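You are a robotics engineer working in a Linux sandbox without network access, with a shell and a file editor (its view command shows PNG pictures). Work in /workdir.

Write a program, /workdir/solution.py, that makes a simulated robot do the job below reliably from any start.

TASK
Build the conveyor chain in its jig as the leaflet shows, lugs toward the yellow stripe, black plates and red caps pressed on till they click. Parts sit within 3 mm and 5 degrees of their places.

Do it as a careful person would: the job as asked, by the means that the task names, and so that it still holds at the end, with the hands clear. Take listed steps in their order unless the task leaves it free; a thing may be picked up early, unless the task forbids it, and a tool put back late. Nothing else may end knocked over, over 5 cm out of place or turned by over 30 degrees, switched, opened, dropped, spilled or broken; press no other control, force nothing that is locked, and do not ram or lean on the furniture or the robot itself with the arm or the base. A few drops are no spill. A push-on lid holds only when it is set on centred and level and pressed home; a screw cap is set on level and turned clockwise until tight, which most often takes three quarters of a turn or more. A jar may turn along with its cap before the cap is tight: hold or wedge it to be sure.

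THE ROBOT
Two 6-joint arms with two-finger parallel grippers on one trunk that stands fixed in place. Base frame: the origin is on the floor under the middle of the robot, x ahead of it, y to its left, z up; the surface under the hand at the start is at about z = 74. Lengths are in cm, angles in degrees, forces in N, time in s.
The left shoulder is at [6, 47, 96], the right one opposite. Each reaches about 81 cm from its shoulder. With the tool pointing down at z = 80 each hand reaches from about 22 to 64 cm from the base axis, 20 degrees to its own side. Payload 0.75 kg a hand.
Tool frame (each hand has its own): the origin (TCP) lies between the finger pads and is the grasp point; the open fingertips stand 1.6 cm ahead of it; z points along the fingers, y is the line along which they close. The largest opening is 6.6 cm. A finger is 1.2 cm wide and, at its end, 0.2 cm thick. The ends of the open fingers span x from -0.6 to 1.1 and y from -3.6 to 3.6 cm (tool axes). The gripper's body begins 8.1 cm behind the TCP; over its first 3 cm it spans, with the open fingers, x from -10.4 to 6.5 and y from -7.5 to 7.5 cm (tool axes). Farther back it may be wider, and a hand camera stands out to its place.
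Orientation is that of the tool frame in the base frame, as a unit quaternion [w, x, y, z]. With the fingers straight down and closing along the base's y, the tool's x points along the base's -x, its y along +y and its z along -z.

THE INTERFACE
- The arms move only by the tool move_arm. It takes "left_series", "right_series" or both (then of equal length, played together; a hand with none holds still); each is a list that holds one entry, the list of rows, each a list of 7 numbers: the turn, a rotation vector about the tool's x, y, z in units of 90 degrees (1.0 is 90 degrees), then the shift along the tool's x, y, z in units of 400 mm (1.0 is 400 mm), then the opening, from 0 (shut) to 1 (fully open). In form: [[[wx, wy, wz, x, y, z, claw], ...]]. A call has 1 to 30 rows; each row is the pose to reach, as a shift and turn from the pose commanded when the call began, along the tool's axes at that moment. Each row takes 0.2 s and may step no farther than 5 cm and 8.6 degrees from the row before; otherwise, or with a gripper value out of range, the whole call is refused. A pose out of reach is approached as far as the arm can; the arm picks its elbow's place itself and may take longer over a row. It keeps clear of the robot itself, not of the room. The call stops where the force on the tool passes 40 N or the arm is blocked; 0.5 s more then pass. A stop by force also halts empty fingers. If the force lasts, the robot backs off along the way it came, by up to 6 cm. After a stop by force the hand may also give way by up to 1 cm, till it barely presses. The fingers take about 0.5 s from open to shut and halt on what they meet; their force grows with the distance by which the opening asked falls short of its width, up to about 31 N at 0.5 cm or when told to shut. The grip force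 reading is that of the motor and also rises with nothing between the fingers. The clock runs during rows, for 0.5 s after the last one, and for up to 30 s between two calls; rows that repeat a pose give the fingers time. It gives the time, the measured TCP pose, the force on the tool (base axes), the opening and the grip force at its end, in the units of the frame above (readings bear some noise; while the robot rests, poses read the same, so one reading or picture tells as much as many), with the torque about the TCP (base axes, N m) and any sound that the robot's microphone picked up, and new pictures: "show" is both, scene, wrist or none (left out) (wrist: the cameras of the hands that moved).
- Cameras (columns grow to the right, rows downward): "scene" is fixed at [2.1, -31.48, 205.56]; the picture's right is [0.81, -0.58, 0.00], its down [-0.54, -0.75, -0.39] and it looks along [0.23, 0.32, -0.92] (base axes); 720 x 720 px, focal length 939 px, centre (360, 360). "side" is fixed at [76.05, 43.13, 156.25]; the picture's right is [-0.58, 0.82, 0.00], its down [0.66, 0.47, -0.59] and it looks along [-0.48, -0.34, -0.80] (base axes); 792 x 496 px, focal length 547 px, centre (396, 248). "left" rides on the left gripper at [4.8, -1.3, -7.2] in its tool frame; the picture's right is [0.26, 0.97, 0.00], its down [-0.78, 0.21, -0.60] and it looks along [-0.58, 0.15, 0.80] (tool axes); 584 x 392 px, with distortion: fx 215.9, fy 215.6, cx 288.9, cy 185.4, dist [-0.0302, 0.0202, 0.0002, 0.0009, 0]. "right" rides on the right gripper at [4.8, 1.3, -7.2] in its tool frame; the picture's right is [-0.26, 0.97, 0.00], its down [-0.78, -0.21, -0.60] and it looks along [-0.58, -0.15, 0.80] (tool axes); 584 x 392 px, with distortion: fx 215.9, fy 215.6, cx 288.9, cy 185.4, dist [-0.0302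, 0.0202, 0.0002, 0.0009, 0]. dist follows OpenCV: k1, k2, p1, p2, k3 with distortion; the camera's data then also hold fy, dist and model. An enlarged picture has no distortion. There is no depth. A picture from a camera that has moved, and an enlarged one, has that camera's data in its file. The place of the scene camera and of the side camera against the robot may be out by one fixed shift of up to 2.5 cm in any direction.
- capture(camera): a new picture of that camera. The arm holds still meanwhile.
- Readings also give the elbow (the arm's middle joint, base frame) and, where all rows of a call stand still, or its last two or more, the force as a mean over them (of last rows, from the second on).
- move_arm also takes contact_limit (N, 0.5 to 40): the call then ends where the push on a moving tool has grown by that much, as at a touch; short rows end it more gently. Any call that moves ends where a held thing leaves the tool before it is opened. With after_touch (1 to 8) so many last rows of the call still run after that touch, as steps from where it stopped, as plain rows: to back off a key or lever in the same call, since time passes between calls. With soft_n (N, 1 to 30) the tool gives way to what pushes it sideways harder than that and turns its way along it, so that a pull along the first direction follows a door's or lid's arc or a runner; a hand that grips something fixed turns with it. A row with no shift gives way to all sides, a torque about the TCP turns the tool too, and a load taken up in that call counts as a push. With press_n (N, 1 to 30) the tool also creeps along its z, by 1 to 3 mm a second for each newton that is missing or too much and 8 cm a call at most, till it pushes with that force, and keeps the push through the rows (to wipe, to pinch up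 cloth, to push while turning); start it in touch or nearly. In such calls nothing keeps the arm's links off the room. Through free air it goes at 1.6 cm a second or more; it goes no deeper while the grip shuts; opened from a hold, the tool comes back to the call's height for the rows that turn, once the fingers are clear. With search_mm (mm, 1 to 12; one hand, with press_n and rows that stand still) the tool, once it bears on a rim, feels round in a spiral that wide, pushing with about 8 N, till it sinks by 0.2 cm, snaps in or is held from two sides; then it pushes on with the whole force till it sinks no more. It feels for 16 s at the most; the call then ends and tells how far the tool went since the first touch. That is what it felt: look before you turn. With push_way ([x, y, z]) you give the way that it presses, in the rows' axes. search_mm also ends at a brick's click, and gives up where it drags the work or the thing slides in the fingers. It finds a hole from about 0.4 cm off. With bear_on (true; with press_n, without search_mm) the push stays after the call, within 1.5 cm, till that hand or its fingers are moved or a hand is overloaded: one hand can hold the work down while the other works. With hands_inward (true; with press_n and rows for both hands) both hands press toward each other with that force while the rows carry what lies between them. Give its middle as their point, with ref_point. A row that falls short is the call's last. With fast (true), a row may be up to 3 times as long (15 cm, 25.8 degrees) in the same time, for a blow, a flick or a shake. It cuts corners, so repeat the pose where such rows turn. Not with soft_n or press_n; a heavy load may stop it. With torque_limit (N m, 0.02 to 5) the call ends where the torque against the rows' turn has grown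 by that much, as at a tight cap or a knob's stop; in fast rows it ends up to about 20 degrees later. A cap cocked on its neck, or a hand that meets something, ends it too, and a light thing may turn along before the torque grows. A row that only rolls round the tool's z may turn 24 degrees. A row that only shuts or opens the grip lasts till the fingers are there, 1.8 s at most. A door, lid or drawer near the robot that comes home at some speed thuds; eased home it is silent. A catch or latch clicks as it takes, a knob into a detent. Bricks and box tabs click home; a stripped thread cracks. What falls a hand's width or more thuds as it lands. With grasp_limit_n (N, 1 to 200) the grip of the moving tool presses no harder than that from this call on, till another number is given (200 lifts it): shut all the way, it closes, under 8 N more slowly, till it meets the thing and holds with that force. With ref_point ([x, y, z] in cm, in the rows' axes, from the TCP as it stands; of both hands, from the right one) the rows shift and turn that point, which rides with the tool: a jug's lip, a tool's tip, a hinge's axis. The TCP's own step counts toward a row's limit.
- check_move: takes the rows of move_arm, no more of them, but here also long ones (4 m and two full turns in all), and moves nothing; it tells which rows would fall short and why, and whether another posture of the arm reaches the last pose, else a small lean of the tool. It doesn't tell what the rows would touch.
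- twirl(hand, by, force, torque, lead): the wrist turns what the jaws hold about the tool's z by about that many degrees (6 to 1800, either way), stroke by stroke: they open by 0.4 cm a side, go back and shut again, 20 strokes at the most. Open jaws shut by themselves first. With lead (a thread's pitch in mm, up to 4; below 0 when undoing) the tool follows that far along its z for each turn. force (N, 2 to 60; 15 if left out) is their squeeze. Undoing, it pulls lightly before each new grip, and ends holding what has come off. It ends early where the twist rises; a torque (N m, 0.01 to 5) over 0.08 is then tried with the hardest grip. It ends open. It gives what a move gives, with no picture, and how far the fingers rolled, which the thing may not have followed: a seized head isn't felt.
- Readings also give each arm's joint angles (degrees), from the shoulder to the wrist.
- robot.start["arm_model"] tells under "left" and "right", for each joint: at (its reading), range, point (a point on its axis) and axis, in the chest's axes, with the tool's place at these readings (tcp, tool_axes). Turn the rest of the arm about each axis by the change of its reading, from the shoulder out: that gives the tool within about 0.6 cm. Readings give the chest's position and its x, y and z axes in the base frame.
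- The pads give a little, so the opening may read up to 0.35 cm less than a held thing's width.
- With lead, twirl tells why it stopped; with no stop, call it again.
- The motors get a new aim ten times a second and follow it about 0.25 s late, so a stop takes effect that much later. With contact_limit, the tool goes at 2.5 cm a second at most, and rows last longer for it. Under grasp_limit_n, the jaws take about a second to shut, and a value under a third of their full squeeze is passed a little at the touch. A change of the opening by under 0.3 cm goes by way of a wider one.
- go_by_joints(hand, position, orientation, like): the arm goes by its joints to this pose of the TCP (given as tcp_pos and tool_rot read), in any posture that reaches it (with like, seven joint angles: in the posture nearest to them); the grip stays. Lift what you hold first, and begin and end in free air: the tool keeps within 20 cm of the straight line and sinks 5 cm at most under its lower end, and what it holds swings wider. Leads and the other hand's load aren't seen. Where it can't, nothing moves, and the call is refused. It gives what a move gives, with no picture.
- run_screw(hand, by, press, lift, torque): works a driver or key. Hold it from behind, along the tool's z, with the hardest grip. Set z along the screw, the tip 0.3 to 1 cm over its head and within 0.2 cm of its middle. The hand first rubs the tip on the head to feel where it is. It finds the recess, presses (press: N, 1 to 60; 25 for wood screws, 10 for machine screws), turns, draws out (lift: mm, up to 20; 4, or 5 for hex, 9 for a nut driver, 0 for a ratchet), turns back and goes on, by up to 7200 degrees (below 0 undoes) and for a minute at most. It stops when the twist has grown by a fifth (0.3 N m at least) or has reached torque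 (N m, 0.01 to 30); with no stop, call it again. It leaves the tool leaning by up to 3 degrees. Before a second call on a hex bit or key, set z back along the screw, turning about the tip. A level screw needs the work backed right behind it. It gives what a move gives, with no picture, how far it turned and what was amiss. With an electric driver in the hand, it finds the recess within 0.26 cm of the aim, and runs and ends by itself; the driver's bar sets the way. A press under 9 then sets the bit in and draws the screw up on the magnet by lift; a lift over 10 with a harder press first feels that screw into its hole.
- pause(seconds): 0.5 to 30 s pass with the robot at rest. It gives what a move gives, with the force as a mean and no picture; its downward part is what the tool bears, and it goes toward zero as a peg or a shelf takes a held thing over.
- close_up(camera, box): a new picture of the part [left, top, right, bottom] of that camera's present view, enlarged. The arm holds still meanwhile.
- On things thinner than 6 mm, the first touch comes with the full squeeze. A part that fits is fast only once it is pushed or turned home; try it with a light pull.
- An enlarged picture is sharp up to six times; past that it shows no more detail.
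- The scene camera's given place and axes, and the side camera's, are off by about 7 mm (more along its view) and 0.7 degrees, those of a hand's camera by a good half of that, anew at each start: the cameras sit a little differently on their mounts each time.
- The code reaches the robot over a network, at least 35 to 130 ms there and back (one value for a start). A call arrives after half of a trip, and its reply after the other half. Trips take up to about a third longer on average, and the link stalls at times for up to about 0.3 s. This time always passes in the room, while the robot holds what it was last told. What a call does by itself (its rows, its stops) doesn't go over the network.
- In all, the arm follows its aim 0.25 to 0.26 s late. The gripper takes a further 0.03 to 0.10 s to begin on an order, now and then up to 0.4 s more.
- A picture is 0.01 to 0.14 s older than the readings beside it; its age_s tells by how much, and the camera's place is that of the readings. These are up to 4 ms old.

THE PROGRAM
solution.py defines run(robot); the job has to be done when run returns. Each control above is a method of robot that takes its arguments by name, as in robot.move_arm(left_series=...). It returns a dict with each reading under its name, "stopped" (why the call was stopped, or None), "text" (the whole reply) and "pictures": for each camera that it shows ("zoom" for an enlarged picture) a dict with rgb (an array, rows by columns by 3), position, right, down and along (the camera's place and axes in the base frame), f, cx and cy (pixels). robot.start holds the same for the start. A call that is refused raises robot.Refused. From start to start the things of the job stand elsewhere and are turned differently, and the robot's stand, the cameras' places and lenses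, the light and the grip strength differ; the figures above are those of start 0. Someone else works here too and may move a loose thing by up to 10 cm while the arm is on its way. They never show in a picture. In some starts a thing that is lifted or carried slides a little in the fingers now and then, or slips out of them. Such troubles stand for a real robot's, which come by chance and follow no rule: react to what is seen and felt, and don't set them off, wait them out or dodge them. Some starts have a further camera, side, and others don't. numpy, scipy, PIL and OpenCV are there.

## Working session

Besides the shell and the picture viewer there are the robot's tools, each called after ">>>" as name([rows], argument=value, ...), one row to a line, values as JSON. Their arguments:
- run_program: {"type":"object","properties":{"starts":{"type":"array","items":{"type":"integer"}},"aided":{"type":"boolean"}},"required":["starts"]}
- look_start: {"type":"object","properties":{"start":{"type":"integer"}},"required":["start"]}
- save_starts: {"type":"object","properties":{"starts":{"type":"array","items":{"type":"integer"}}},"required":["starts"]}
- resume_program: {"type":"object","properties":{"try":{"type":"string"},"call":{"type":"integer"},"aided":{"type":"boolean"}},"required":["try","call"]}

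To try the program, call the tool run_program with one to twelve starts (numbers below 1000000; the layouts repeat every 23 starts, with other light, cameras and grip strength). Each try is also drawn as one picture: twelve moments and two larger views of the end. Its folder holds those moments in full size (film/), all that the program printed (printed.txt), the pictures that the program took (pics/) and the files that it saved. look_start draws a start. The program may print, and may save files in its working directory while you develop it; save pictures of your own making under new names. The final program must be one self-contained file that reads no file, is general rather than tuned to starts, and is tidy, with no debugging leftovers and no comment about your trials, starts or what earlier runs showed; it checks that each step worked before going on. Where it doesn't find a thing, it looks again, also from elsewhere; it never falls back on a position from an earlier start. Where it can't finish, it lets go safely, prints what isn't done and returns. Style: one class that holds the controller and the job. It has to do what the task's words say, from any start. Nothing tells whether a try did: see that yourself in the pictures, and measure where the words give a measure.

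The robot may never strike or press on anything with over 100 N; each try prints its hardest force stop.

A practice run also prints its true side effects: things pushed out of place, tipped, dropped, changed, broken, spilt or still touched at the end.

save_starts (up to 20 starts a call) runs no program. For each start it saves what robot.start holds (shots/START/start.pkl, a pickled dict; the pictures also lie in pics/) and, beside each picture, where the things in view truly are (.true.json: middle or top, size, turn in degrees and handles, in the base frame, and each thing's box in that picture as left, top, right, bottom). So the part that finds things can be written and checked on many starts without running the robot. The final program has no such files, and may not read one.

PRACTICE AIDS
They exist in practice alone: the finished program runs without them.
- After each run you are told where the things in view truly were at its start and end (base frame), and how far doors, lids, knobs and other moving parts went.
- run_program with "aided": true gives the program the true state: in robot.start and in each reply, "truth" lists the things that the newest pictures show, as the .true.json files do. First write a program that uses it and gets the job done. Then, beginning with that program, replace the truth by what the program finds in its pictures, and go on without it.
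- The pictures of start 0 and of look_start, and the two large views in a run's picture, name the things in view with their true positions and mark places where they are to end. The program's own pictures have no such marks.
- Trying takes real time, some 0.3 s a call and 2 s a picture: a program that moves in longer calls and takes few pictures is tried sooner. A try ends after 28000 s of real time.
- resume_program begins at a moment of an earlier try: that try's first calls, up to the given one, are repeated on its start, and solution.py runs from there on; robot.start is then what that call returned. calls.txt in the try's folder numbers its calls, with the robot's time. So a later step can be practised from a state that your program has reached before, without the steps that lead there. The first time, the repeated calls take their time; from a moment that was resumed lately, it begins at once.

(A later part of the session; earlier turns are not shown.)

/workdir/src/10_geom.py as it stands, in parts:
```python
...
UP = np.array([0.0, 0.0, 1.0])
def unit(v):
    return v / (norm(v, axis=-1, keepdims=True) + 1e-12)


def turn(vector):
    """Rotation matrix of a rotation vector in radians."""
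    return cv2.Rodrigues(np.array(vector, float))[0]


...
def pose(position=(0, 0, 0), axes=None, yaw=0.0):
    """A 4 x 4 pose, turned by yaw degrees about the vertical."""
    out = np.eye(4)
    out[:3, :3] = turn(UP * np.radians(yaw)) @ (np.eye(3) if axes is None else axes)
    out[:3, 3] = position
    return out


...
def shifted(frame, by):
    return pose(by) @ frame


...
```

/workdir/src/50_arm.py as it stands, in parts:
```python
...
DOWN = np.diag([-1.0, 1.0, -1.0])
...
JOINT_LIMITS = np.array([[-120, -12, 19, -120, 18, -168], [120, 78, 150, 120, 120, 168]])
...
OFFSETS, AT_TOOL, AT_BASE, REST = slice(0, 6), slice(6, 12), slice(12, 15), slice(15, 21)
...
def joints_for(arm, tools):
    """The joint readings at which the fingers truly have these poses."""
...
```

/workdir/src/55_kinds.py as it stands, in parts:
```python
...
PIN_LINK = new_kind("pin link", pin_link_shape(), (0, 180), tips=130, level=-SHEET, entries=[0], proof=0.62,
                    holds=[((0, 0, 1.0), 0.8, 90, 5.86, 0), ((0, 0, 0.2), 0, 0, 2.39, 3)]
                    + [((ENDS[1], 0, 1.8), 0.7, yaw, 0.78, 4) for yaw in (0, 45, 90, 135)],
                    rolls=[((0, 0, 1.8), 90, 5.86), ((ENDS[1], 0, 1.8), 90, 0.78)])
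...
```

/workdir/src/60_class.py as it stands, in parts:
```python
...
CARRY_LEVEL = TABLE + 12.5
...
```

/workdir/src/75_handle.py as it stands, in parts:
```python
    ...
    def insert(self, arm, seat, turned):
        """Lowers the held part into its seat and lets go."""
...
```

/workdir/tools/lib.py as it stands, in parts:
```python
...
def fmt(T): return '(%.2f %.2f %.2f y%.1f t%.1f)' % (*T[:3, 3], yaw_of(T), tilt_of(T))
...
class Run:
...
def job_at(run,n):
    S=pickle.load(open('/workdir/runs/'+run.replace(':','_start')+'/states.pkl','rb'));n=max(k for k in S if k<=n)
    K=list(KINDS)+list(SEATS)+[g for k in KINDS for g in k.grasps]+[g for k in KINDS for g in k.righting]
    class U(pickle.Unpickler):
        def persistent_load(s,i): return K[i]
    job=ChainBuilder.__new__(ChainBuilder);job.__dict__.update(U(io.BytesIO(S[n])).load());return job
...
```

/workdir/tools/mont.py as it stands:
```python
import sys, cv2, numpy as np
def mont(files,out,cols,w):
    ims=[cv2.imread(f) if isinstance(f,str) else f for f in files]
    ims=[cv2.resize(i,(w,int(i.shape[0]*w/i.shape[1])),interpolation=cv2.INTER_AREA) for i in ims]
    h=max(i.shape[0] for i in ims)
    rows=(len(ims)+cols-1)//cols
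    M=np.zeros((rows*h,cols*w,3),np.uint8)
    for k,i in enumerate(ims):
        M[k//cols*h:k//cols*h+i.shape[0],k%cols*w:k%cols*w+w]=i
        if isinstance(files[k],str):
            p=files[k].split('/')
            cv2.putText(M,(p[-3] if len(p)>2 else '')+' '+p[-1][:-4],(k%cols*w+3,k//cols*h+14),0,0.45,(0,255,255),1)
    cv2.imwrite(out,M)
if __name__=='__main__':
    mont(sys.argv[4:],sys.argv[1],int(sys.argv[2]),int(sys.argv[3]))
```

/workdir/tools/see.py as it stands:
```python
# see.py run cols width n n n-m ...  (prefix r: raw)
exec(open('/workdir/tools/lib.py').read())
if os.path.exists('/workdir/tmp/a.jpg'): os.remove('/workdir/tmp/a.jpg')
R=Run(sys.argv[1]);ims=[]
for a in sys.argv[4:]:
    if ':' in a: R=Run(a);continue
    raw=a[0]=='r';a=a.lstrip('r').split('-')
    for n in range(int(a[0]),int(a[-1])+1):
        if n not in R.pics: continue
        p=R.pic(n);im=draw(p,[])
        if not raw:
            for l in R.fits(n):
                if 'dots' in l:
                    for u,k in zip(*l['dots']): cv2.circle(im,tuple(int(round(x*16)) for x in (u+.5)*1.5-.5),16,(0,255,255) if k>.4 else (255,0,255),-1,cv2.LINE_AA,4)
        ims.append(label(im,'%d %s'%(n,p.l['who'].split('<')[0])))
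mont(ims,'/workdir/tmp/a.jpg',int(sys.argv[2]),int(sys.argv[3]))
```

```bash
cd /workdir; grep -h "find_fingers" runs/037_start*/log.txt | grep "fit" | cut -c1-150 | awk 'NR%2==1' | head -30; echo; grep "find_fingers" runs/037_start215/log.txt | cut -c1-170
```

```text
[4]   fit other find_fingers<calibrate<prepare s=0.97 n=208 (0.59 -0.17 0.00 y-0.2 t0.4) <0.2 0.3 -0.2 | 0.59 -0.17 0.00>
[57]   fit other find_fingers<calibrate<prepare s=0.72 n=208 (-0.49 -0.29 0.62 y0.0 t0.1) <-0.1 -0.1 0.0 | -0.49 -0.29 0.62>
[4]   fit other find_fingers<calibrate<prepare s=0.97 n=208 (0.60 0.21 -0.20 y-0.0 t0.6) <-0.0 0.6 -0.0 | 0.60 0.21 -0.20>
[52]   fit other find_fingers<calibrate<prepare s=0.87 n=208 (-0.11 0.31 -0.17 y0.0 t0.1) <0.1 0.1 0.0 | -0.11 0.31 -0.17>
[4]   fit other find_fingers<calibrate<prepare s=0.97 n=186 (0.53 -0.27 -0.68 y-0.0 t0.2) <-0.2 0.0 -0.0 | 0.53 -0.27 -0.68>
[63]   fit other find_fingers<calibrate<prepare s=0.86 n=208 (-0.08 -0.29 0.28 y-0.3 t0.6) <0.6 -0.1 -0.3 | -0.08 -0.29 0.28>
[4]   fit other find_fingers<calibrate<prepare s=0.97 n=208 (-0.08 0.03 0.22 y-0.1 t0.2) <-0.0 0.2 -0.1 | -0.08 0.03 0.22>
[59]   fit other find_fingers<calibrate<prepare s=0.79 n=189 (-0.57 0.52 0.35 y-0.3 t0.4) <0.3 0.1 -0.3 | -0.57 0.52 0.35>
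[4]   fit other find_fingers<calibrate<prepare s=0.97 n=187 (-0.29 -0.97 0.15 y0.3 t0.2) <-0.1 0.1 0.3 | -0.29 -0.97 0.15>
[55]   fit other find_fingers<calibrate<prepare s=0.71 n=208 (0.72 -0.36 -0.76 y-0.4 t0.3) <-0.0 0.3 -0.4 | 0.72 -0.36 -0.76>
[4]   fit other find_fingers<calibrate<prepare s=0.97 n=206 (0.62 -0.35 -0.13 y-0.2 t0.1) <0.1 0.0 -0.2 | 0.62 -0.35 -0.13>
[48]   fit other find_fingers<calibrate<prepare s=0.89 n=207 (-0.17 0.02 -0.38 y0.1 t0.1) <0.0 -0.1 0.1 | -0.17 0.02 -0.38>
[4]   fit other find_fingers<calibrate<prepare s=0.96 n=208 (-0.31 -0.14 -0.00 y-0.1 t0.2) <0.2 -0.1 -0.1 | -0.31 -0.14 -0.00>
[53]   fit other find_fingers<calibrate<prepare s=0.77 n=208 (0.21 -0.12 -0.26 y0.2 t0.3) <-0.3 -0.1 0.2 | 0.21 -0.12 -0.26>
[4]   fit other find_fingers<calibrate<prepare s=0.96 n=208 (0.36 0.01 -0.65 y0.2 t0.2) <-0.1 -0.0 0.2 | 0.36 0.01 -0.65>
[50]   fit other find_fingers<calibrate<prepare s=0.82 n=208 (-0.67 0.20 0.36 y0.0 t0.1) <-0.1 -0.1 0.0 | -0.67 0.20 0.36>
[4]   fit other find_fingers<calibrate<prepare s=0.94 n=208 (0.27 -0.32 0.36 y0.3 t0.2) <-0.2 0.0 0.3 | 0.27 -0.32 0.36>
[51]   fit other find_fingers<calibrate<prepare s=0.96 n=189 (-0.02 0.43 0.44 y-0.2 t0.4) <-0.0 0.4 -0.2 | -0.02 0.43 0.44>
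[4]   fit other find_fingers<calibrate<prepare s=0.97 n=188 (-0.07 -0.40 -0.45 y-0.0 t0.6) <0.5 0.2 -0.0 | -0.07 -0.40 -0.45>
[63]   fit other find_fingers<calibrate<prepare s=0.79 n=208 (0.01 -0.39 0.50 y-0.1 t0.2) <0.2 -0.1 -0.1 | 0.01 -0.39 0.50>
[4]   fit other find_fingers<calibrate<prepare s=0.94 n=208 (0.26 -0.16 0.31 y-0.3 t0.4) <0.4 0.2 -0.3 | 0.26 -0.16 0.31>
[52]   fit other find_fingers<calibrate<prepare s=0.79 n=208 (-0.77 -0.11 0.44 y-0.2 t0.4) <0.4 -0.1 -0.2 | -0.77 -0.11 0.44>
[4]   fit other find_fingers<calibrate<prepare s=0.96 n=208 (0.34 -0.00 -0.46 y0.0 t0.2) <-0.2 -0.1 0.0 | 0.34 -0.00 -0.46>
[51]   fit other find_fingers<calibrate<prepare s=0.87 n=208 (-0.02 0.13 -0.38 y0.1 t0.1) <-0.1 0.0 0.1 | -0.02 0.13 -0.38>

[3] r set_opening<find_fingers<calibrate 1 (41.66 -30.08 88.28 y0.2 t1.1) lag [ 0.2 -0.8  0.1 -0.8  0.1  0.7] F [6.5, 2.9, -1.1] w 1.54
[4]   fit other find_fingers<calibrate<prepare s=0.97 n=187 (-0.29 -0.97 0.15 y0.3 t0.2) <-0.1 0.1 0.3 | -0.29 -0.97 0.15>
[5] r set_opening<find_fingers<calibrate 1 (41.60 -30.04 88.29 y0.2 t1.1) lag [ 0.2 -0.8  0.1 -1.   0.1  0.8] F [-0.5, 1.0, 1.6] w 4.03
[6]   fit other find_fingers<calibrate<prepare s=0.96 n=193 (-0.27 -0.96 0.11 y0.1 t0.2) <-0.0 -0.0 -0.1 | 0.02 0.01 -0.04>
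[54] l set_opening<find_fingers<calibrate 1 (41.48 29.82 88.02 y0.3 t0.3) lag [ 0.1  0.4 -0.4  0.1 -0.3  0.2] F [-4.5, 2.1, 0.1] w 1.54
[55]   fit other find_fingers<calibrate<prepare s=0.71 n=208 (0.72 -0.36 -0.76 y-0.4 t0.3) <-0.0 0.3 -0.4 | 0.72 -0.36 -0.76>
[56] l set_opening<find_fingers<calibrate 1 (41.50 29.86 88.02 y0.5 t0.3) lag [ 0.   0.4 -0.5  0.  -0.2  0.3] F [0.2, 0.5, 0.0] w 4.03
[57]   fit other find_fingers<calibrate<prepare s=0.62 n=193 (0.62 -0.33 -0.50 y0.1 t0.3) <0.1 -0.0 0.5 | -0.10 0.04 0.26>
```

```bash
cd /workdir; W=600 ./sq 037:222; grep -E "PLAN|TROUBLE|SEATED|ENTRY|NOTE|COUNTS" runs/037_start222/log.txt | cut -c1-220; W=170 ./lg 037:222 105 125 'try|miss' | tail -32
```

```text
start222: [2363242] | P3 l114>(14) {122 found (66.82 -0.10 73.98 y-66.3 t0.7)}
[90] COUNTS [2, 3, 6, 3, 2, 4, 2]
[90] PLAN pin link [1, 2] left cost 0.9 (60.99 45.65 74.00 y-80.6 t0.0) tool (60.79 45.62 76.45 y9.4 t8.0) w 5.86 7.460000000000001 True (48.26 10.40 75.60 y-85.4 t0.0)
[108] ENTRY pin link [1, 2] 0 0 h=-0.39 <-0.8 -0.1 -0.3 | 0.02 0.00 0.01> 
[114] SEATED pin link [1, 2] 0.89 216.0 
[114] PLAN pin link [3, 4] left cost 14.5 (61.81 5.97 74.00 y-68.1 t0.0) tool (60.57 8.45 76.32 y-23.1 t32.0) w 0.78 2.38 False (33.67 -18.67 74.00 y90.0 t0.0)
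[122] NOTE found (66.82 -0.10 73.98 y-66.3 t0.7)
[122] fit pin link fit_in_both<examine<<genexpr> s=0.13 n=248 (67.30 -0.57 72.85 y-143.3 t69.4) <10.1 -1.6 1.8 | 0.07 0.25 -0.19>
[122] fit pin link fit_in_both<examine<<genexpr> s=0.16 n=259 (65.34 1.35 76.65 y-164.0 t84.0) <-0.6 2.3 2.3 | 0.17 -0.02 -0.03>
[122] fit pin link fit_in_both<examine<<genexpr> s=0.10 n=248 (65.31 1.22 76.75 y-162.2 t83.5) <0.5 -0.3 0.0 | -0.03 -0.13 0.09>
[122] fit pin link fit_in_both<examine<<genexpr> s=0.15 n=206 (65.35 1.38 76.69 y-166.1 t84.6) <-0.6 0.2 0.0 | 0.01 0.03 0.03>
[122] fit pin link fit_in_both<examine<<genexpr> s=0.22 n=232 (64.70 2.03 77.22 y-164.7 t105.1) <-1.6 3.4 8.5 | 0.32 -0.22 -0.46>
[122] fit pin link fit_in_both<examine<<genexpr> s=0.11 n=285 (63.33 3.00 79.35 y-167.5 t104.3) <-1.3 -1.4 0.6 | 0.17 -0.13 -0.19>
[122] fit pin link fit_in_both<examine<<genexpr> s=0.13 n=251 (63.34 2.80 79.36 y-165.7 t104.0) <-1.1 0.2 1.3 | -0.21 -0.05 0.39>
[122] fit pin link fit_in_both<examine<<genexpr> s=0.12 n=293 (64.24 2.72 78.33 y-158.7 t106.7) <2.5 2.0 -0.6 | 0.31 0.14 -0.05>
[122] fit pin link fit_in_both<examine<<genexpr> s=0.09 n=243 (64.33 2.34 77.97 y-164.6 t103.7) <-1.0 1.4 1.5 | 0.01 0.04 0.17>
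[122] fit pin link fit_in_both<examine<<genexpr> s=0.10 n=278 (64.75 2.13 77.20 y-172.7 t99.7) <-5.0 2.2 2.3 | 0.05 0.11 -0.02>
[122] fit pin link fit_in_both<examine<<genexpr> s=0.07 n=270 (65.37 1.72 76.58 y-171.2 t103.4) <-1.2 1.4 -4.6 | 0.28 -0.03 -0.05>
[122] fit pin link fit_in_both<examine<<genexpr> s=0.08 n=280 (65.55 1.64 76.08 y-172.8 t101.6) <-4.0 -0.6 0.5 | 0.08 0.16 0.03>
[122] fit pin link fit_in_both<examine<<genexpr> s=0.10 n=266 (65.63 1.14 75.45 y-156.4 t107.6) <1.4 -4.2 8.4 | -0.23 -0.05 -0.02>
[122] fit pin link fit_in_both<examine<<genexpr> s=0.16 n=259 (66.17 0.91 74.88 y-154.4 t111.5) <5.0 -5.7 5.4 | -0.07 -0.02 -0.01>
[122] fit pin link fit_in_both<examine<<genexpr> s=0.22 n=235 (66.39 0.82 74.40 y-149.6 t115.1) <2.9 -4.1 3.9 | 0.21 -0.09 -0.48>
[122] fit pin link fit_in_both<examine<<genexpr> s=0.07 n=197 (66.24 0.90 74.32 y-148.9 t115.2) <0.2 0.4 0.2 | -0.14 0.08 -0.09>
[122] fit pin link fit_in_both<examine<<genexpr> s=0.22 n=226 (66.42 0.77 74.40 y-149.4 t115.3) <0.2 0.0 -0.1 | 0.03 -0.05 -0.00>
[122] fit pin link fit_in_both<examine<<genexpr> s=0.42 n=185 (67.65 -0.51 72.96 y116.2 t162.3) <-5.2 -21.6 -8.3 | 2.49 -2.01 -3.80>
[122] fit pin link fit_in_both<examine<<genexpr> s=0.37 n=177 (66.23 0.27 75.29 y121.7 t146.7) <11.7 -10.2 2.8 | 0.12 -0.37 0.03>
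[122] fit pin link fit_in_both<examine<<genexpr> s=0.38 n=179 (67.03 0.14 74.24 y119.5 t149.4) <7.9 -10.5 1.3 | 0.53 -0.22 -0.45>
[122] fit pin link fit_in_both<examine<<genexpr> s=0.42 n=178 (67.66 -0.06 73.17 y116.8 t173.4) <-7.5 10.3 2.1 | 0.78 -0.13 -0.94>
[122] fit pin link fit_in_both<examine<<genexpr> s=0.42 n=176 (68.05 -0.13 72.69 y115.8 t170.9) <-6.5 5.7 0.5 | 0.78 0.09 -0.85>
[122] fit pin link fit_in_both<examine<<genexpr> s=0.39 n=203 (67.50 -0.19 73.46 y112.9 t175.4) <-12.1 6.9 -2.5 | -0.15 0.32 0.50>
[122] fit pin link fit_in_both<examine<<genexpr> s=0.40 n=168 (67.82 -0.85 73.14 y116.9 t154.7) <1.8 -8.9 -0.3 | -0.22 -0.06 0.75>
[122] fit pin link fit_in_both<examine<<genexpr> s=0.39 n=168 (67.87 -0.86 73.07 y116.7 t154.7) <1.5 -9.1 -0.4 | -0.55 0.22 1.26>
[122] fit pin link fit_in_both<examine<<genexpr> s=0.24 n=171 (69.20 -1.47 71.43 y117.0 t157.7) <-0.0 -6.5 0.2 | 0.40 -0.11 0.20>
[122] fit pin link fit_in_both<examine<<genexpr> s=0.26 n=171 (69.66 -1.56 70.82 y114.7 t156.4) <-2.1 -9.3 -2.1 | 0.47 0.10 0.17>
[122] fit pin link fit_in_both<examine<<genexpr> s=0.40 n=203 (67.72 -0.08 73.10 y116.3 t172.9) <-0.3 -2.8 -0.7 | 0.06 -0.02 -0.07>
[122] fit pin link fit_in_both<examine<<genexpr> s=0.40 n=188 (67.60 -0.39 73.06 y115.8 t172.6) <0.3 -0.1 -0.4 | -0.13 -0.31 -0.04>
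[122] fit pin link fit_in_both<examine<<genexpr> s=0.37 n=205 (67.71 -0.09 73.11 y116.2 t173.0) <-0.1 -0.0 -0.1 | -0.01 -0.00 0.02>
[122] NOTE found (66.82 -0.10 73.98 y-66.3 t0.7)
[123] l swing<park<finish 11 (32.06 40.04 98.39 y0.1 t1.1) lag [ 0.1 -0.8 0.7 0.1 0.3 0.3] F [4.3, -0.9, -0.2] w 6.6
```

```bash
cd /workdir; W=900 ./sq 037:225; grep -E "PLAN|TROUBLE|SEATED|ENTRY|NOTE|COUNTS" runs/037_start225/log.txt | grep -A40 "PLAN black" | cut -c1-220
```

```text
start225: [2363242] | P1 l105 e2 ok | K4 l556(8) !568:K was not made out in fingers! l581
[495] PLAN black plate [0, 1] left cost 1.1 (42.39 38.49 75.47 y85.6 t3.3) tool (42.32 38.53 76.82 y-94.4 t3.3) w 2.39 3.99 True (41.66 18.82 78.00 y-91.8 t0.0)
[515] ENTRY black plate [0, 1] 3.7 0 h=3.17 <0.0 0.1 0.3 | -0.10 -0.01 1.16> 
[518] ENTRY black plate [0, 1] 2.4 0 h=2.05 <-0.2 0.8 -0.1 | 0.02 0.00 0.01> click
[525] SEATED black plate [0, 1] 0.86 121.0 click
[525] PLAN black plate [2, 3] left cost 2.0 (55.15 37.13 74.51 y-33.6 t0.0) tool (55.15 37.13 76.11 y-33.6 t0.0) w 2.39 3.09 True (41.33 8.67 78.00 y-91.8 t0.0)
[546] ENTRY black plate [2, 3] 3.7 0 h=2.99 <-0.2 -0.0 -0.0 | -0.22 -0.08 0.99> 
[549] ENTRY black plate [2, 3] 2.4 0 h=2.02 <-0.7 0.5 -0.3 | -0.01 -0.01 -0.00> click
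[556] SEATED black plate [2, 3] 0.88 121.0 click
[556] PLAN black plate [4, 5] left cost 8.1 (38.90 39.48 74.57 y-86.0 t3.8) tool (38.85 39.14 76.27 y-85.3 t13.4) w 2.39 3.99 True (41.01 -1.49 78.00 y-91.8 t0.0)
[568] TROUBLE the black plate was not made out in the fingers
[581] PLAN black plate [4, 5] left cost 2.2 (32.33 38.67 74.00 y-60.0 t0.2) tool (32.55 38.30 75.68 y-60.0 t16.0) w 2.39 3.99 True (41.01 -1.49 78.00 y-91.8 t0.0)
```

```bash
cd /workdir; W=170 ./lg 037:225 556 584 'try|miss' | grep -v "fit black plate watch_held" | head -50;  grep -E "^\[(568|572|573|574|575)\]" runs/037_start225/log.txt | grep -E "fit black" | cut -c1-150 | sort -t= -k2 -r | head -5; ls runs/037_start225/pics | sed -n 1,400p | tr '\n' ' ' | grep -oE "0?5[5-9][0-9][_a-z.]*" | tr '\n' ' '
```

```text
[556] fit jig locate<shows<check_seat s=0.75 n=600 (41.31 8.66 75.99 y-91.8 t0.0) <0.0 0.0 -0.0 | -0.03 -0.01 -0.01>
[556] fit black plate shows<check_seat<step s=0.88 n=121 (41.34 8.67 78.01 y-92.1 t0.1) <0.1 0.0 -0.3 | 0.00 0.00 0.01>
[556] SEATED black plate [2, 3] 0.88 121.0 click
[556] PLAN black plate [4, 5] left cost 8.1 (38.90 39.48 74.57 y-86.0 t3.8) tool (38.85 39.14 76.27 y-85.3 t13.4) w 2.39 3.99 True (41.01 -1.49 78.00 y-91.8 t0.0)
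[557] l swing<travel<approach 23 (39.91 37.03 86.92 y-71.4 t12.2) lag [ 0.2 -0.6 0.3 0.3 -0.2 0.1] F [4.9, -2.5, -1.6] w 6.61
[558] l swing<travel<approach 3 (38.66 38.95 83.66 y-85.3 t12.9) lag [ 0.2 1.1 0.3 0.7 -0.5 -0.5] F [0.7, -0.2, 1.4] w 6.61
[559] fit black plate sight<approach<advance s=0.47 n=118 (38.68 39.40 74.50 y-88.4 t3.9) <0.9 -0.8 -2.4 | -0.22 -0.08 -0.07>
[559] fit black plate sight<approach<advance s=0.82 n=120 (38.68 39.92 74.35 y-88.2 t0.7) <0.2 1.7 -2.4 | -0.05 -0.10 -0.13>
[559] fit black plate sight<approach<advance s=0.82 n=120 (38.68 39.92 74.35 y-88.2 t0.7) <-0.0 0.7 -0.0 | -0.00 -0.00 -0.00>
[560] l land<settle<reach_down 8 (38.66 39.40 77.92 y-87.9 t15.5) lag [ 0.1 0.4 0.7 0.2 -0.5 -0.1] F [1.6, -0.9, 2.3] w 6.61
[561] fit black plate sight<reach_down<pick s=0.76 n=120 (38.66 39.92 74.43 y-88.0 t1.0) <-0.4 0.9 0.1 | -0.02 0.00 0.08>
[562] l set_opening<reach_down<pick 1 (38.66 39.43 77.86 y-88.0 t15.3) lag [-0.1 0.3 0.6 0.5 -0.3 -0.5] F [1.3, -1.2, 1.5] w 4.0
[563] l land<settle<reach_down 6 (38.63 39.40 77.38 y-88.0 t15.7) lag [ 0.2 0.4 0.6 0.1 -0.5 0. ] F [1.3, 0.3, 1.6] w 4.0
[564] l land<settle<reach_down 7 (38.66 39.52 77.31 y-87.9 t15.7) lag [ 0.1 0.5 0.4 -0. -0.1 0.1] F [0.3, -0.9, 1.2] w 4.0
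[565] l land<reach_down<pick 9 (38.70 39.41 76.05 y-87.8 t16.0) lag [ 0.3 0.6 0.7 0. -0.7 0.3] F [0.4, -1.3, 6.9] w 3.98
[566] l set_opening<pick<advance 1 (38.80 39.43 76.08 y-87.6 t15.8) lag [ 0.2 0.7 0.6 -0.1 -0.3 0.4] F [2.2, -1.7, 11.2] w 2.27
[567] l move<pick<advance 3 (38.84 39.37 78.81 y-87.9 t15.8) lag [-0.2 -1. -0. 0.2 -0. -0.3] F [-0.6, -0.8, -4.7] w 0.32
[568] TROUBLE the black plate was not made out in the fingers
[569] l free<recover<step 3 (38.92 39.29 81.30 y-87.9 t15.9) lag [-0.1 -1.2 0.2 0.2 -0.2 -0.3] F [-0.4, 0.9, -4.8] w 0.32
[570] l free<recover<step 3 (38.87 39.32 83.83 y-87.8 t15.9) lag [-0.1 -1.1 0. 0.1 -0.2 -0.1] F [0.9, 0.3, -3.5] w 0.32
[571] l swing<travel<set_down 7 (32.61 38.08 79.36 y-59.5 t15.6) lag [ 0.2 0.7 0.6 0.1 -0.5 0.2] F [1.6, -0.5, 1.8] w 0.32
[573] l land<settle<set_down 6 (32.58 38.05 77.30 y-59.5 t15.5) lag [ 0.4 0.7 0.5 -0.3 -0.2 0.7] F [1.6, -0.6, 2.0] w 0.32
[574] l land<set_down<put_aside 9 (32.64 38.28 76.60 y-60.0 t16.0) lag [ 0.1 0.9 0.7 -0. -1. -0.2] F [-1.8, 0.3, 16.2] w 0.32
[575] l land<set_down<put_aside 9 (32.71 38.19 75.92 y-60.2 t16.0) lag [ 0.4 1.2 0.7 -0.2 -1.1 -0. ] F [-2.0, 0.1, 25.9] w 0.32
[576] l set_opening<let_go<set_down 1 (32.72 38.22 75.66 y-60.0 t15.7) lag [ 0.2 0.9 0.6 -0.1 -0.4 -0.1] F [1.0, -1.5, 18.2] w 1.76
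[577] l swing<travel<hover 12 (42.81 37.98 106.11 y0.1 t0.8) lag [-0.1 -0.5 -1.1 0. 0.7 -0.4] F [1.4, 0.1, -2.5] w 1.73
[578] l set_opening<hover<scan 1 (42.82 37.95 106.50 y0.2 t1.0) lag [-0.1 -0.5 -0.3 0.2 0. -0.4] F [-0.4, -0.7, -2.1] w 6.55
[580] fit tray identify<scan<look_for s=0.89 n=170 (48.82 37.65 74.56 y-10.8 t2.8) <1.5 2.4 -1.2 | 0.06 0.01 0.56>
[580] fit tray identify<scan<look_for s=0.89 n=170 (48.81 37.65 74.57 y-10.8 t2.9) <0.1 0.1 0.0 | -0.00 -0.00 0.01>
[580] fit tray identify<scan<look_for s=0.89 n=170 (48.81 37.65 74.57 y-10.8 t2.8) <1.5 2.4 -0.0 | 0.00 0.00 -0.01>
[580] fit tray identify<scan<look_for s=0.89 n=170 (48.81 37.65 74.57 y-10.8 t2.9) <0.1 0.0 0.0 | -0.00 -0.00 0.01>
[581] fit lug plate identify<scan<look_for s=0.10 n=172 (44.90 42.42 73.13 y-19.6 t1.0) <-0.6 0.8 -0.7 | 0.14 0.28 -0.87>
[581] fit lug plate identify<scan<look_for s=0.11 n=172 (44.93 42.47 72.78 y-19.8 t1.9) <-1.2 -0.1 -0.2 | 0.03 0.05 -0.34>
[581] fit lug plate identify<scan<look_for s=0.11 n=171 (44.89 42.42 73.14 y160.4 t0.9) <-0.4 0.7 -0.6 | 0.13 0.27 -0.86>
[581] fit lug plate identify<scan<look_for s=0.11 n=171 (44.93 42.47 72.82 y160.1 t2.0) <-1.4 -0.0 -0.3 | 0.03 0.05 -0.32>
[581] fit lug plate identify<scan<look_for s=0.11 n=171 (44.94 42.49 72.71 y160.1 t0.6) <-0.5 -0.3 -0.0 | 0.02 0.02 -0.11>
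[581] fit lug plate identify<scan<look_for s=0.11 n=171 (44.96 42.52 72.50 y159.9 t2.2) <-1.6 0.0 -0.2 | 0.02 0.03 -0.20>
[581] fit lug plate identify<scan<look_for s=0.11 n=172 (44.94 42.48 72.77 y-19.9 t0.8) <-0.7 -0.4 -0.1 | 0.01 0.01 -0.05>
[581] fit lug plate identify<scan<look_for s=0.11 n=172 (44.96 42.51 72.57 y-20.1 t2.1) <-1.4 0.1 -0.2 | 0.02 0.03 -0.20>
[581] PLAN black plate [4, 5] left cost 2.2 (32.33 38.67 74.00 y-60.0 t0.2) tool (32.55 38.30 75.68 y-60.0 t16.0) w 2.39 3.99 True (41.01 -1.49 78.00 y-91.8 t0.0)
[582] l swing<travel<approach 10 (32.55 38.22 82.93 y-59.6 t15.5) lag [-0.1 0.7 0.6 0.5 -0.6 -0.2] F [0.7, -0.1, 2.4] w 6.55
[583] fit black plate sight<approach<advance s=0.05 n=118 (32.10 38.41 74.02 y-60.3 t0.0) <0.1 -0.1 -0.3 | -0.23 -0.26 0.02>
[583] fit black plate sight<approach<advance s=0.14 n=119 (33.05 39.94 74.19 y-57.6 t3.7) <-0.5 0.8 1.7 | 0.04 0.10 0.12>
[583] fit black plate sight<approach<advance s=0.15 n=121 (33.05 39.91 74.37 y-57.5 t3.2) <-0.4 0.7 0.1 | -0.01 -0.02 0.18>
[583] fit black plate sight<approach<advance s=0.14 n=120 (33.02 39.98 74.13 y-58.0 t6.3) <-0.1 0.2 1.7 | 0.08 -0.10 0.07>
[583] fit black plate sight<approach<advance s=0.14 n=120 (33.06 39.92 74.15 y-57.9 t6.2) <0.1 0.0 0.1 | 0.04 -0.05 0.02>
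[583] fit black plate sight<approach<advance s=0.14 n=120 (32.84 40.31 74.16 y-56.8 t11.3) <-0.5 -0.0 1.9 | -0.10 0.23 0.10>
[583] fit black plate sight<approach<advance s=0.14 n=122 (32.83 40.31 74.20 y-56.7 t11.1) <-0.3 0.4 0.1 | -0.01 0.00 0.04>
[583] fit black plate sight<approach<advance s=0.17 n=119 (32.89 40.00 74.06 y-61.1 t14.4) <0.2 -0.1 -0.6 | -0.04 -0.08 0.00>
[583] fit black plate sight<approach<advance s=0.17 n=120 (32.92 39.96 74.04 y-61.2 t14.4) <-0.5 0.6 -0.3 | 0.03 -0.04 -0.03>
[572]   fit black plate watch_held<look_at_held<set_down s=0.30 n=74 (32.50 40.03 78.10 y-55.2 t35.8) <-0.1 0.0 0.2 | 0.01 -0.02 0.00>
[568]   fit black plate watch_held<look_at_held<pick s=0.30 n=73 (39.73 40.86 77.39 y-89.6 t13.8) <-0.2 0.5 -0.1 | -0.00 -0.01 0.00>
[572]   fit black plate watch_held<look_at_held<set_down s=0.30 n=72 (32.49 40.05 78.10 y-55.3 t35.9) <-2.6 -0.7 0.9 | -0.06 0.24 0.08>
[568]   fit black plate watch_held<look_at_held<pick s=0.30 n=70 (39.72 40.90 77.55 y-83.1 t37.7) <-0.4 -0.3 0.5 | 0.06 0.08 -0.02>
[568]   fit black plate watch_held<look_at_held<pick s=0.30 n=65 (39.72 40.52 77.69 y-86.4 t14.6) <-0.7 0.4 0.4 | 0.00 -0.02 0.06>
```

```bash
cd /workdir; W=130 ./lg 037:225 583 620 'fit|try|miss' | head -30; python3 tools/see.py 037:225 3 500 568 572 583 585 586 587
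```

```text
[584] l swing<travel<hover 10 (31.50 37.42 106.23 y0.2 t7.0) lag [-0. -0.1 -1.1 -0. 0.5 -0.3] F [0.2, -0.3, -3.7] w 6.55
[586] l swing<travel<hover 5 (33.68 34.05 89.17 y0.1 t0.4) lag [-0.3 0.5 0.7 0.2 -0.6 -0.5] F [0.3, -0.5, 1.7] w 6.55
[588] l swing<travel<hover 3 (33.56 43.99 89.55 y0.2 t1.3) lag [-0. -0. 0.2 0.5 -0.3 -0.1] F [6.1, -1.1, -0.8] w 6.55
[590] l swing<travel<hover 5 (44.81 31.21 89.05 y-0.2 t0.5) lag [-0.4 0.8 -1.1 0.4 0.6 -0.9] F [-5.0, 1.7, -0.2] w 6.55
[592] l swing<travel<hover 3 (45.05 41.11 89.20 y0.3 t0.9) lag [-0. -0.9 0.2 0.4 0.2 0.1] F [6.3, -1.4, -1.5] w 6.55
[594] l swing<travel<hover 6 (31.70 37.30 106.39 y0.2 t6.9) lag [-0.3 -0.5 -0.4 0.3 0.3 -0.2] F [1.3, -0.2, -3.6] w 6.55
[596] l swing<travel<hover 5 (22.49 21.03 105.76 y0.0 t0.2) lag [-0.2 0.6 -1. -0.2 -0.3 -0.3] F [-2.3, 2.6, -1.7] w 6.55
[606] l swing<travel<hover 5 (38.65 21.01 105.85 y0.3 t0.2) lag [-0.1 0.7 -1.1 -0.3 0.6 0.3] F [-5.2, 3.5, -3.1] w 6.55
[608] l swing<travel<hover 4 (50.77 23.18 106.05 y0.8 t7.8) lag [-0.5 0.5 -0.6 0.2 -0.1 0.2] F [-8.5, 3.4, -2.6] w 6.55
[612] l swing<travel<hover 6 (54.51 45.11 106.02 y0.5 t0.6) lag [-0.5 0.3 -0.6 0.4 0.1 0.2] F [-9.4, 0.5, -4.2] w 6.55
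[614] l swing<travel<hover 5 (38.46 44.57 106.39 y0.0 t1.3) lag [-0.6 -0.6 0.4 0.9 -0.3 -0.6] F [6.3, -0.9, 1.7] w 6.55
[616] l swing<travel<hover 3 (29.07 44.03 106.41 y0.2 t10.7) lag [-0.9 -0.1 0.4 0.6 0.3 -0.8] F [4.6, -0.8, 0.3] w 6.55
[618] l swing<park<travel 3 (31.88 40.03 98.04 y0.0 t0.6) lag [-0.5 0.6 0.3 0.4 -0.3 -0.6] F [1.0, 0.1, 2.0] w 6.55
[619] r swing<travel<hover 11 (22.38 -3.41 106.17 y0.1 t0.5) lag [-0.2 0.8 -0.8 0.2 0.3 -0. ] F [-3.5, -7.2, -4.0] w 6.61
```

View /workdir/tmp/a.jpg

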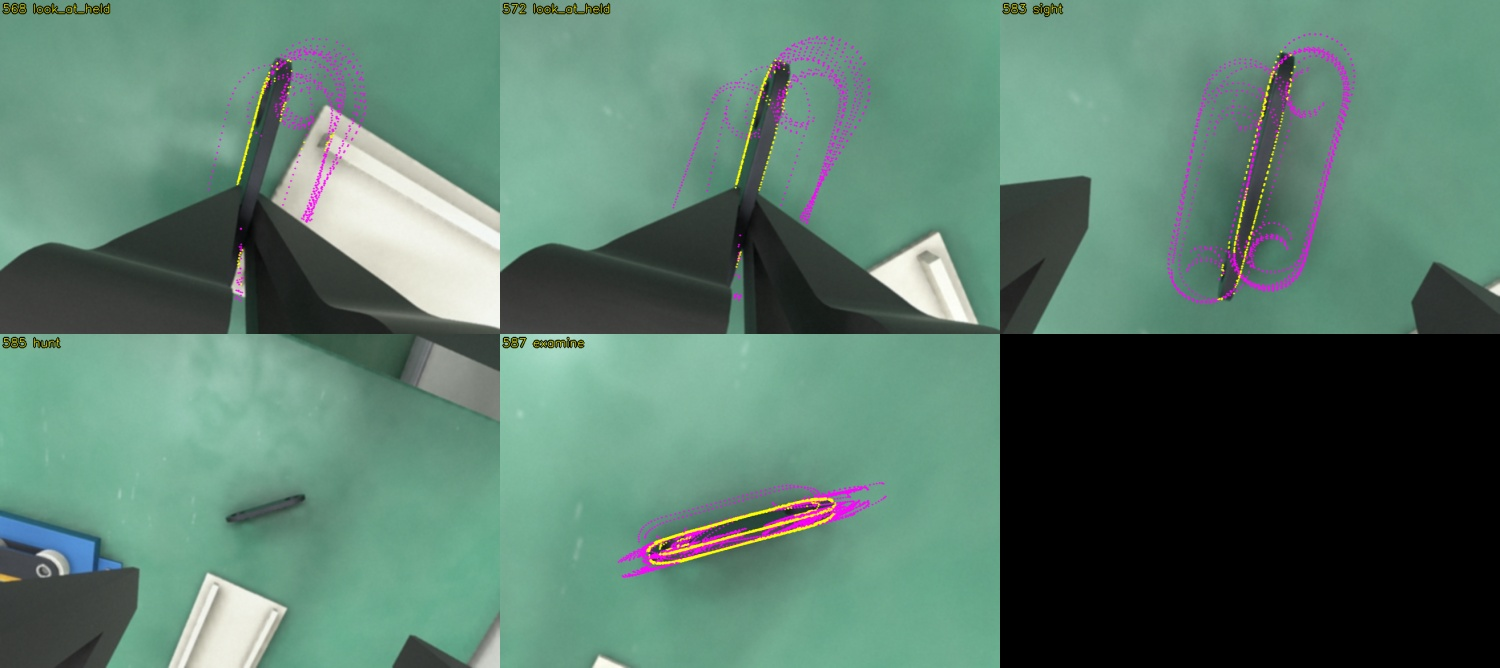

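```bash
cd /workdir; grep -B3 "fingers missed the black" runs/0[23]*/log.txt | grep "set_opening<pick" | awk '{print $1, $NF}' | tr '\n' ';' | cut -c1-1200; echo; grep -h -E "TIPPED|EMPTY|JOINT_LIMITS|^SHEET|FINGERTIP =" src/[0-5]*.py | head; cat > tmp/r222.py <<'E'
import sys; sys.path.insert(0,'tools')
from lib import *
run=Run('037:222'); job=job_at(run,122)
print([ (t.kind.name, fmt(t.pose)) for t in job.loose if t.kind is PIN_LINK])
for arm in job.arms:
    print(arm.side, arm.lengths, arm.shoulder, arm.errors[AT_BASE])
    p=np.array([66.82,-0.1,74]); 
    for lean in (0,24,32,40,48,56,64):
        d=unit((p-arm.shoulder)*[1,1,0]); ax=np.cross(d,UP)
        best=None
        for r in np.arange(55,85,0.25):
            t=pose(np.r_[(arm.shoulder+d*r)[:2],76.3], turn(ax*np.radians(lean))@DOWN)
            j=joints_for(arm,np.array([t,shifted(t,UP*(CARRY_LEVEL-76.3))]))
            room=np.minimum(j-JOINT_LIMITS[0],JOINT_LIMITS[1]-j)[:,1:3].min()
            if room>-2.5: best=(r,j[0].round(0))
        print(lean,best,'need',norm((p-arm.shoulder)[:2]).round(1))
E
python3 tmp/r222.py
```

```text
runs/028_start62/log.txt-[108] 0.0;runs/028_start62/log.txt-[109] 1.52;runs/028_start62/log.txt-[207] 0.0;runs/028_start62/log.txt-[208] 3.08;runs/028_start70/log.txt-[95] 0.0;runs/028_start70/log.txt-[96] 1.5;runs/028_start70/log.txt-[291] 0.0;runs/028_start70/log.txt-[292] 1.5;runs/035_start177/log.txt-[632] 0.0;runs/035_start177/log.txt-[633] 4.0;runs/035_start180/log.txt-[719] 0.0;runs/035_start180/log.txt-[720] 3.09;runs/035_start180/log.txt-[772] 2.92;runs/035_start180/log.txt-[773] 4.07;

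SHEET = 0.4
EMPTY = 0.15
FINGERTIP = 1.6
TIPPED = 50
WHEN_TIPPED = np.array([NONE, ANY, DARK, ANY, RED, BLUE, YELLOW, ANY])
    cues = (WHEN_TIPPED if tilt_of(frame) > TIPPED else WHEN_UPRIGHT)[cues.astype(int)]
JOINT_LIMITS = np.array([[-120, -12, 19, -120, 18, -168], [120, 78, 150, 120, 120, 168]])Traceback (most recent call last):
  File "/workdir/tmp/r222.py", line 3, in <module>
    run=Run('037:222'); job=job_at(run,122)
                            ~~~~~~^^^^^^^^^
  File "/workdir/tools/lib.py", line 62, in job_at
    S=pickle.load(open('/workdir/runs/'+run.replace(':','_start')+'/states.pkl','rb'));n=max(k for k in S if k<=n)
                                        ^^^^^^^^^^^
AttributeError: 'Run' object has no attribute 'replace'
```

```bash
cd /workdir; sed -i "s/run=Run('037:222'); job=job_at(run,122)/job=job_at('037:222',123)/" tmp/r222.py; python3 tmp/r222.py; cat src/50_arm.py | sed -n 1,75p; grep -n -A14 "def hand_points" src/*.py | cut -d- -f3-
```

```text
[('pin link', '(61.81 5.97 74.00 y-68.1 t0.0)')]
left (0, np.float64(30.583474295769605), np.float64(29.999243323790687), 0, np.float64(19.97141457183241), 0) [ 6.01 47.01 95.98] [-1.25 -2.95  0.17]
0 (np.float64(59.25), array([-38.,  76.,  28.,  -3.,  75., -32.])) need 76.9
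24 (np.float64(67.75), array([-38.,  79.,  24.,  -5.,  51., -31.])) need 76.9
32 (np.float64(70.0), array([-38.,  80.,  26.,  -6.,  42., -30.])) need 76.9
40 (np.float64(72.0), array([-38.,  80.,  27.,  -7.,  31., -29.])) need 76.9
48 (np.float64(73.25), array([-38.,  80.,  32., -11.,  19., -26.])) need 76.9
56 (np.float64(74.0), array([-38.,  80.,  36., -25.,   7., -11.])) need 76.9
64 (np.float64(74.0), array([ -38.,   80.,   42., -157.,    7.,  120.])) need 76.9
right (0, np.float64(30.589323300785846), np.float64(29.998939981272674), 0, np.float64(19.9734573872427), 0) [  6.01 -46.99  95.98] [ 5.99 -2.62  0.07]
0 (np.float64(61.5), array([40., 76., 28., -4., 75., 39.])) need 76.8
24 (np.float64(70.0), array([40., 79., 25., -6., 51., 40.])) need 76.8
32 (np.float64(72.25), array([40., 80., 27., -8., 41., 42.])) need 76.8
40 (np.float64(74.0), array([ 40.,  80.,  30., -11.,  30.,  44.])) need 76.8
48 (np.float64(75.5), array([ 40.,  80.,  32., -16.,  19.,  49.])) need 76.8
56 (np.float64(76.25), array([ 40.,  80.,  37., -38.,   8.,  71.])) need 76.8
64 (np.float64(76.25), array([  40.,   80.,   42., -143.,    7., -184.])) need 76.8
# ---------------------------------------------------------------- arm geometry

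DOWN = np.diag([-1.0, 1.0, -1.0])
JOINT_AXES = np.eye(3)[[2, 1, 1, 2, 1, 2]]
JOINT_LIMITS = np.array([[-120, -12, 19, -120, 18, -168], [120, 78, 150, 120, 120, 168]])
JOINT_STIFFNESS = np.array([43.0, 265, 227, 10, 37, 10]) * 100 * np.pi / 180
JOINT_FRICTION = np.array([0.2, 0.87, 0.4, 0.28, 0.28, 0.28])
JOINT_LAG = np.array([0.0, -0.75, 0.35, -0.15, -0.3, 0.0])

# How the fingers' true pose differs from the readings: joint offsets, an offset at the tool,
# a shift of the shoulder, and a rest that changes as the arm moves.
OFFSETS, AT_TOOL, AT_BASE, REST = slice(0, 6), slice(6, 12), slice(12, 15), slice(15, 21)
ERROR_SPREAD = np.r_[np.radians([3, 0.5, 0.6, 2, 2, 2.5]), np.radians([0.3] * 3), 0.08, 0.05, 0.15, 2.5, 2.5, 1.0,
                     np.radians([0.12] * 3), [0.07] * 3]


def read_tool(reply, side):
    return pose(reply[side + "_tcp_pos"], Rotation.from_quat(np.roll(reply[side + "_tool_rot"], -1)).as_matrix())


def new_arm(side, start):
    model = start["arm_model"][side]
    points = np.array([model["point"][k] for k in (1, 3, 5)] + [model["tcp"]])
    upper, fore, hand = norm(np.diff(points, axis=0), axis=1)
    arm = SimpleNamespace(side=side, sign=np.sign(points[0, 1]), shoulder=points[0] + start["chest position"],
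                          lengths=(0, upper, fore, 0, hand, 0), aim=read_tool(start, side), lag=JOINT_LAG.copy(),
                          opening=FULL_OPENING, width=start[side + "_grip_width"], held=None,
                          errors=np.zeros(len(ERROR_SPREAD)), doubt=np.diag(ERROR_SPREAD ** 2), parked=False)
    arm.errors[AT_TOOL][3] = 0.3
    arm.joints = joints_at(arm, arm.aim)
    arm.mount = inv(arm.aim) @ camera_of(start["pictures"][side])
    arm.eye = shifted(arm.mount, -arm.errors[AT_TOOL][3:])
    arm.view = new_picture(start["pictures"][side], arm.aim @ arm.mount)
    return arm


def tool_at(arm, joints):
    frame = pose(arm.shoulder)
    for axis, angle, length in zip(JOINT_AXES, np.radians(joints), arm.lengths):
        frame[:3, :3] = frame[:3, :3] @ turn(axis * angle)
        frame[:3, 3] += frame[:3, 2] * length
    return frame


def joints_at(arm, tools):
    """Joint angles in degrees for one or many tool poses. Out of reach the elbow is straight."""
    _, upper, fore, _, hand, _ = arm.lengths
    x, y, z = (tools[..., :3, 3] - hand * tools[..., :3, 2] - arm.shoulder).reshape(-1, 3).T
    waist = np.arctan2(y, x)
    elbow = np.arccos(np.clip((x * x + y * y + z * z - upper ** 2 - fore ** 2) / (2 * upper * fore), -1, 1))
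    shoulder = np.arctan2(np.hypot(x, y), z) - np.arctan2(fore * np.sin(elbow), upper + fore * np.cos(elbow))
    forearm = Rotation.from_euler("ZY", np.c_[waist, shoulder + elbow]).as_matrix()
    wrist = (forearm.transpose(0, 2, 1) @ tools[..., :3, :3].reshape(-1, 3, 3)).transpose(1, 2, 0)
    angles = np.c_[waist, shoulder, elbow, np.arctan2(wrist[1, 2], wrist[0, 2]),
                   np.arccos(np.clip(wrist[2, 2], -1, 1)), np.arctan2(wrist[2, 1], -wrist[2, 0])]
    return np.degrees(angles).reshape(*tools.shape[:-2], 6)


def true_tool(arm, errors=None):
    """Where the fingers are, by the joint readings and what is known of their errors."""
    errors = arm.errors if errors is None else errors
    tool = tool_at(arm, arm.joints + np.degrees(errors[OFFSETS])) @ nudged(np.eye(4), errors[AT_TOOL], np.zeros(3))
    return shifted(nudged(tool, errors[REST], tool[:3, 3]), errors[AT_BASE])


def joints_for(arm, tools):
    """The joint readings at which the fingers truly have these poses."""
    tools = np.array(tools)
    tools[..., :3, 3] -= arm.errors[AT_BASE] + arm.errors[REST][3:]
    tools[..., :3, :3] = turn(-arm.errors[REST][:3]) @ tools[..., :3, :3]
    tools = tools @ inv(nudged(np.eye(4), arm.errors[AT_TOOL], np.zeros(3)))
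    return joints_at(arm, tools) - np.degrees(arm.errors[OFFSETS])


def error_rates(arm):
src/30_parts.py:130:def hand_points(opening, width):
    """Points on the hand as it shuts from an opening to a width, and the room that each of them needs."""
    points = [finger_point(apart, side, across, outer, rise) for rise in (0, 0.5, 1, 1.6, 2.4, 3.4, 4.6, 6, 8)
              for apart, outer in ((width + 0.1, 0), ((width + opening) / 2, 0.5), (opening, 1))
              for side in (-1, 1) for across in (-1, 0, 1)]
    points += [(x, y * side, z) for side in (-1, 0, 1)
               for x, y, z in ((6.5, 3, -7.2), (2.5, 7.5, -8.1), (-2.5, 7.5, -8.1), (-6.5, 3, -8.1), (-10.4, 3, -8.1))]
    points = np.array(points)
    return points, 0.3 + 0.15 * (FINGERTIP - points[:, 2])
```

```bash
cd /workdir; python3 tools/see.py 037:215 2 760 55 57 4 6; grep -A8 "def pin_link_shape" src/30_parts.py; sed -n '/^def finger_point/,/^def hand_points/p' src/30_parts.py
```

```text
def pin_link_shape():
    shape = new_shape()
    add_prism(shape, OUTLINE, 0, SHEET, (LIGHT, LIGHT), MIRROR)
    for x in ENDS:
        add_turned(shape, x, [(0.39, SHEET, NONE, NONE), (0.39, 4.01, ANY, ANY), (0.3, 4.1, NONE, NONE),
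                              (0, 4.1, NONE, NONE)])
    return shape


def finger_point(width, side, across, outer, rise):
    """A point of a finger, `rise` above its tip; across runs from -1 to 1, outer from 0 (the pad) to 1."""
    return np.array([across * (0.501 + 0.277 * rise) - 0.081 * rise,
                     side * (width / 2 + 0.1 * rise + outer * (0.165 + 0.352 * rise)), FINGERTIP - rise])


def fingers_shape(width):
    shape = new_shape()
    ring = ((-1, 0), (1, 0), (1, 1), (-1, 1))
    for side in (-1, 1):
        tip, middle, root = (np.array([finger_point(width, side, *corner, rise) for corner in ring[::side]])
                             for rise in (0, 3.8, 7.1))
        add_solid(shape, np.vstack([tip, root]))
        faces = unit(np.cross(middle - tip, np.roll(tip, -1, 0) - tip))
        for k in range(4):
            add_line(shape, tip[k], middle[k], faces[k], faces[k - 1], (DARK, NONE), 0.1)
            add_line(shape, tip[k - 1], tip[k], UP, faces[k - 1], (DARK, NONE), 0.06)
    return shape


def hand_points(opening, width):
```

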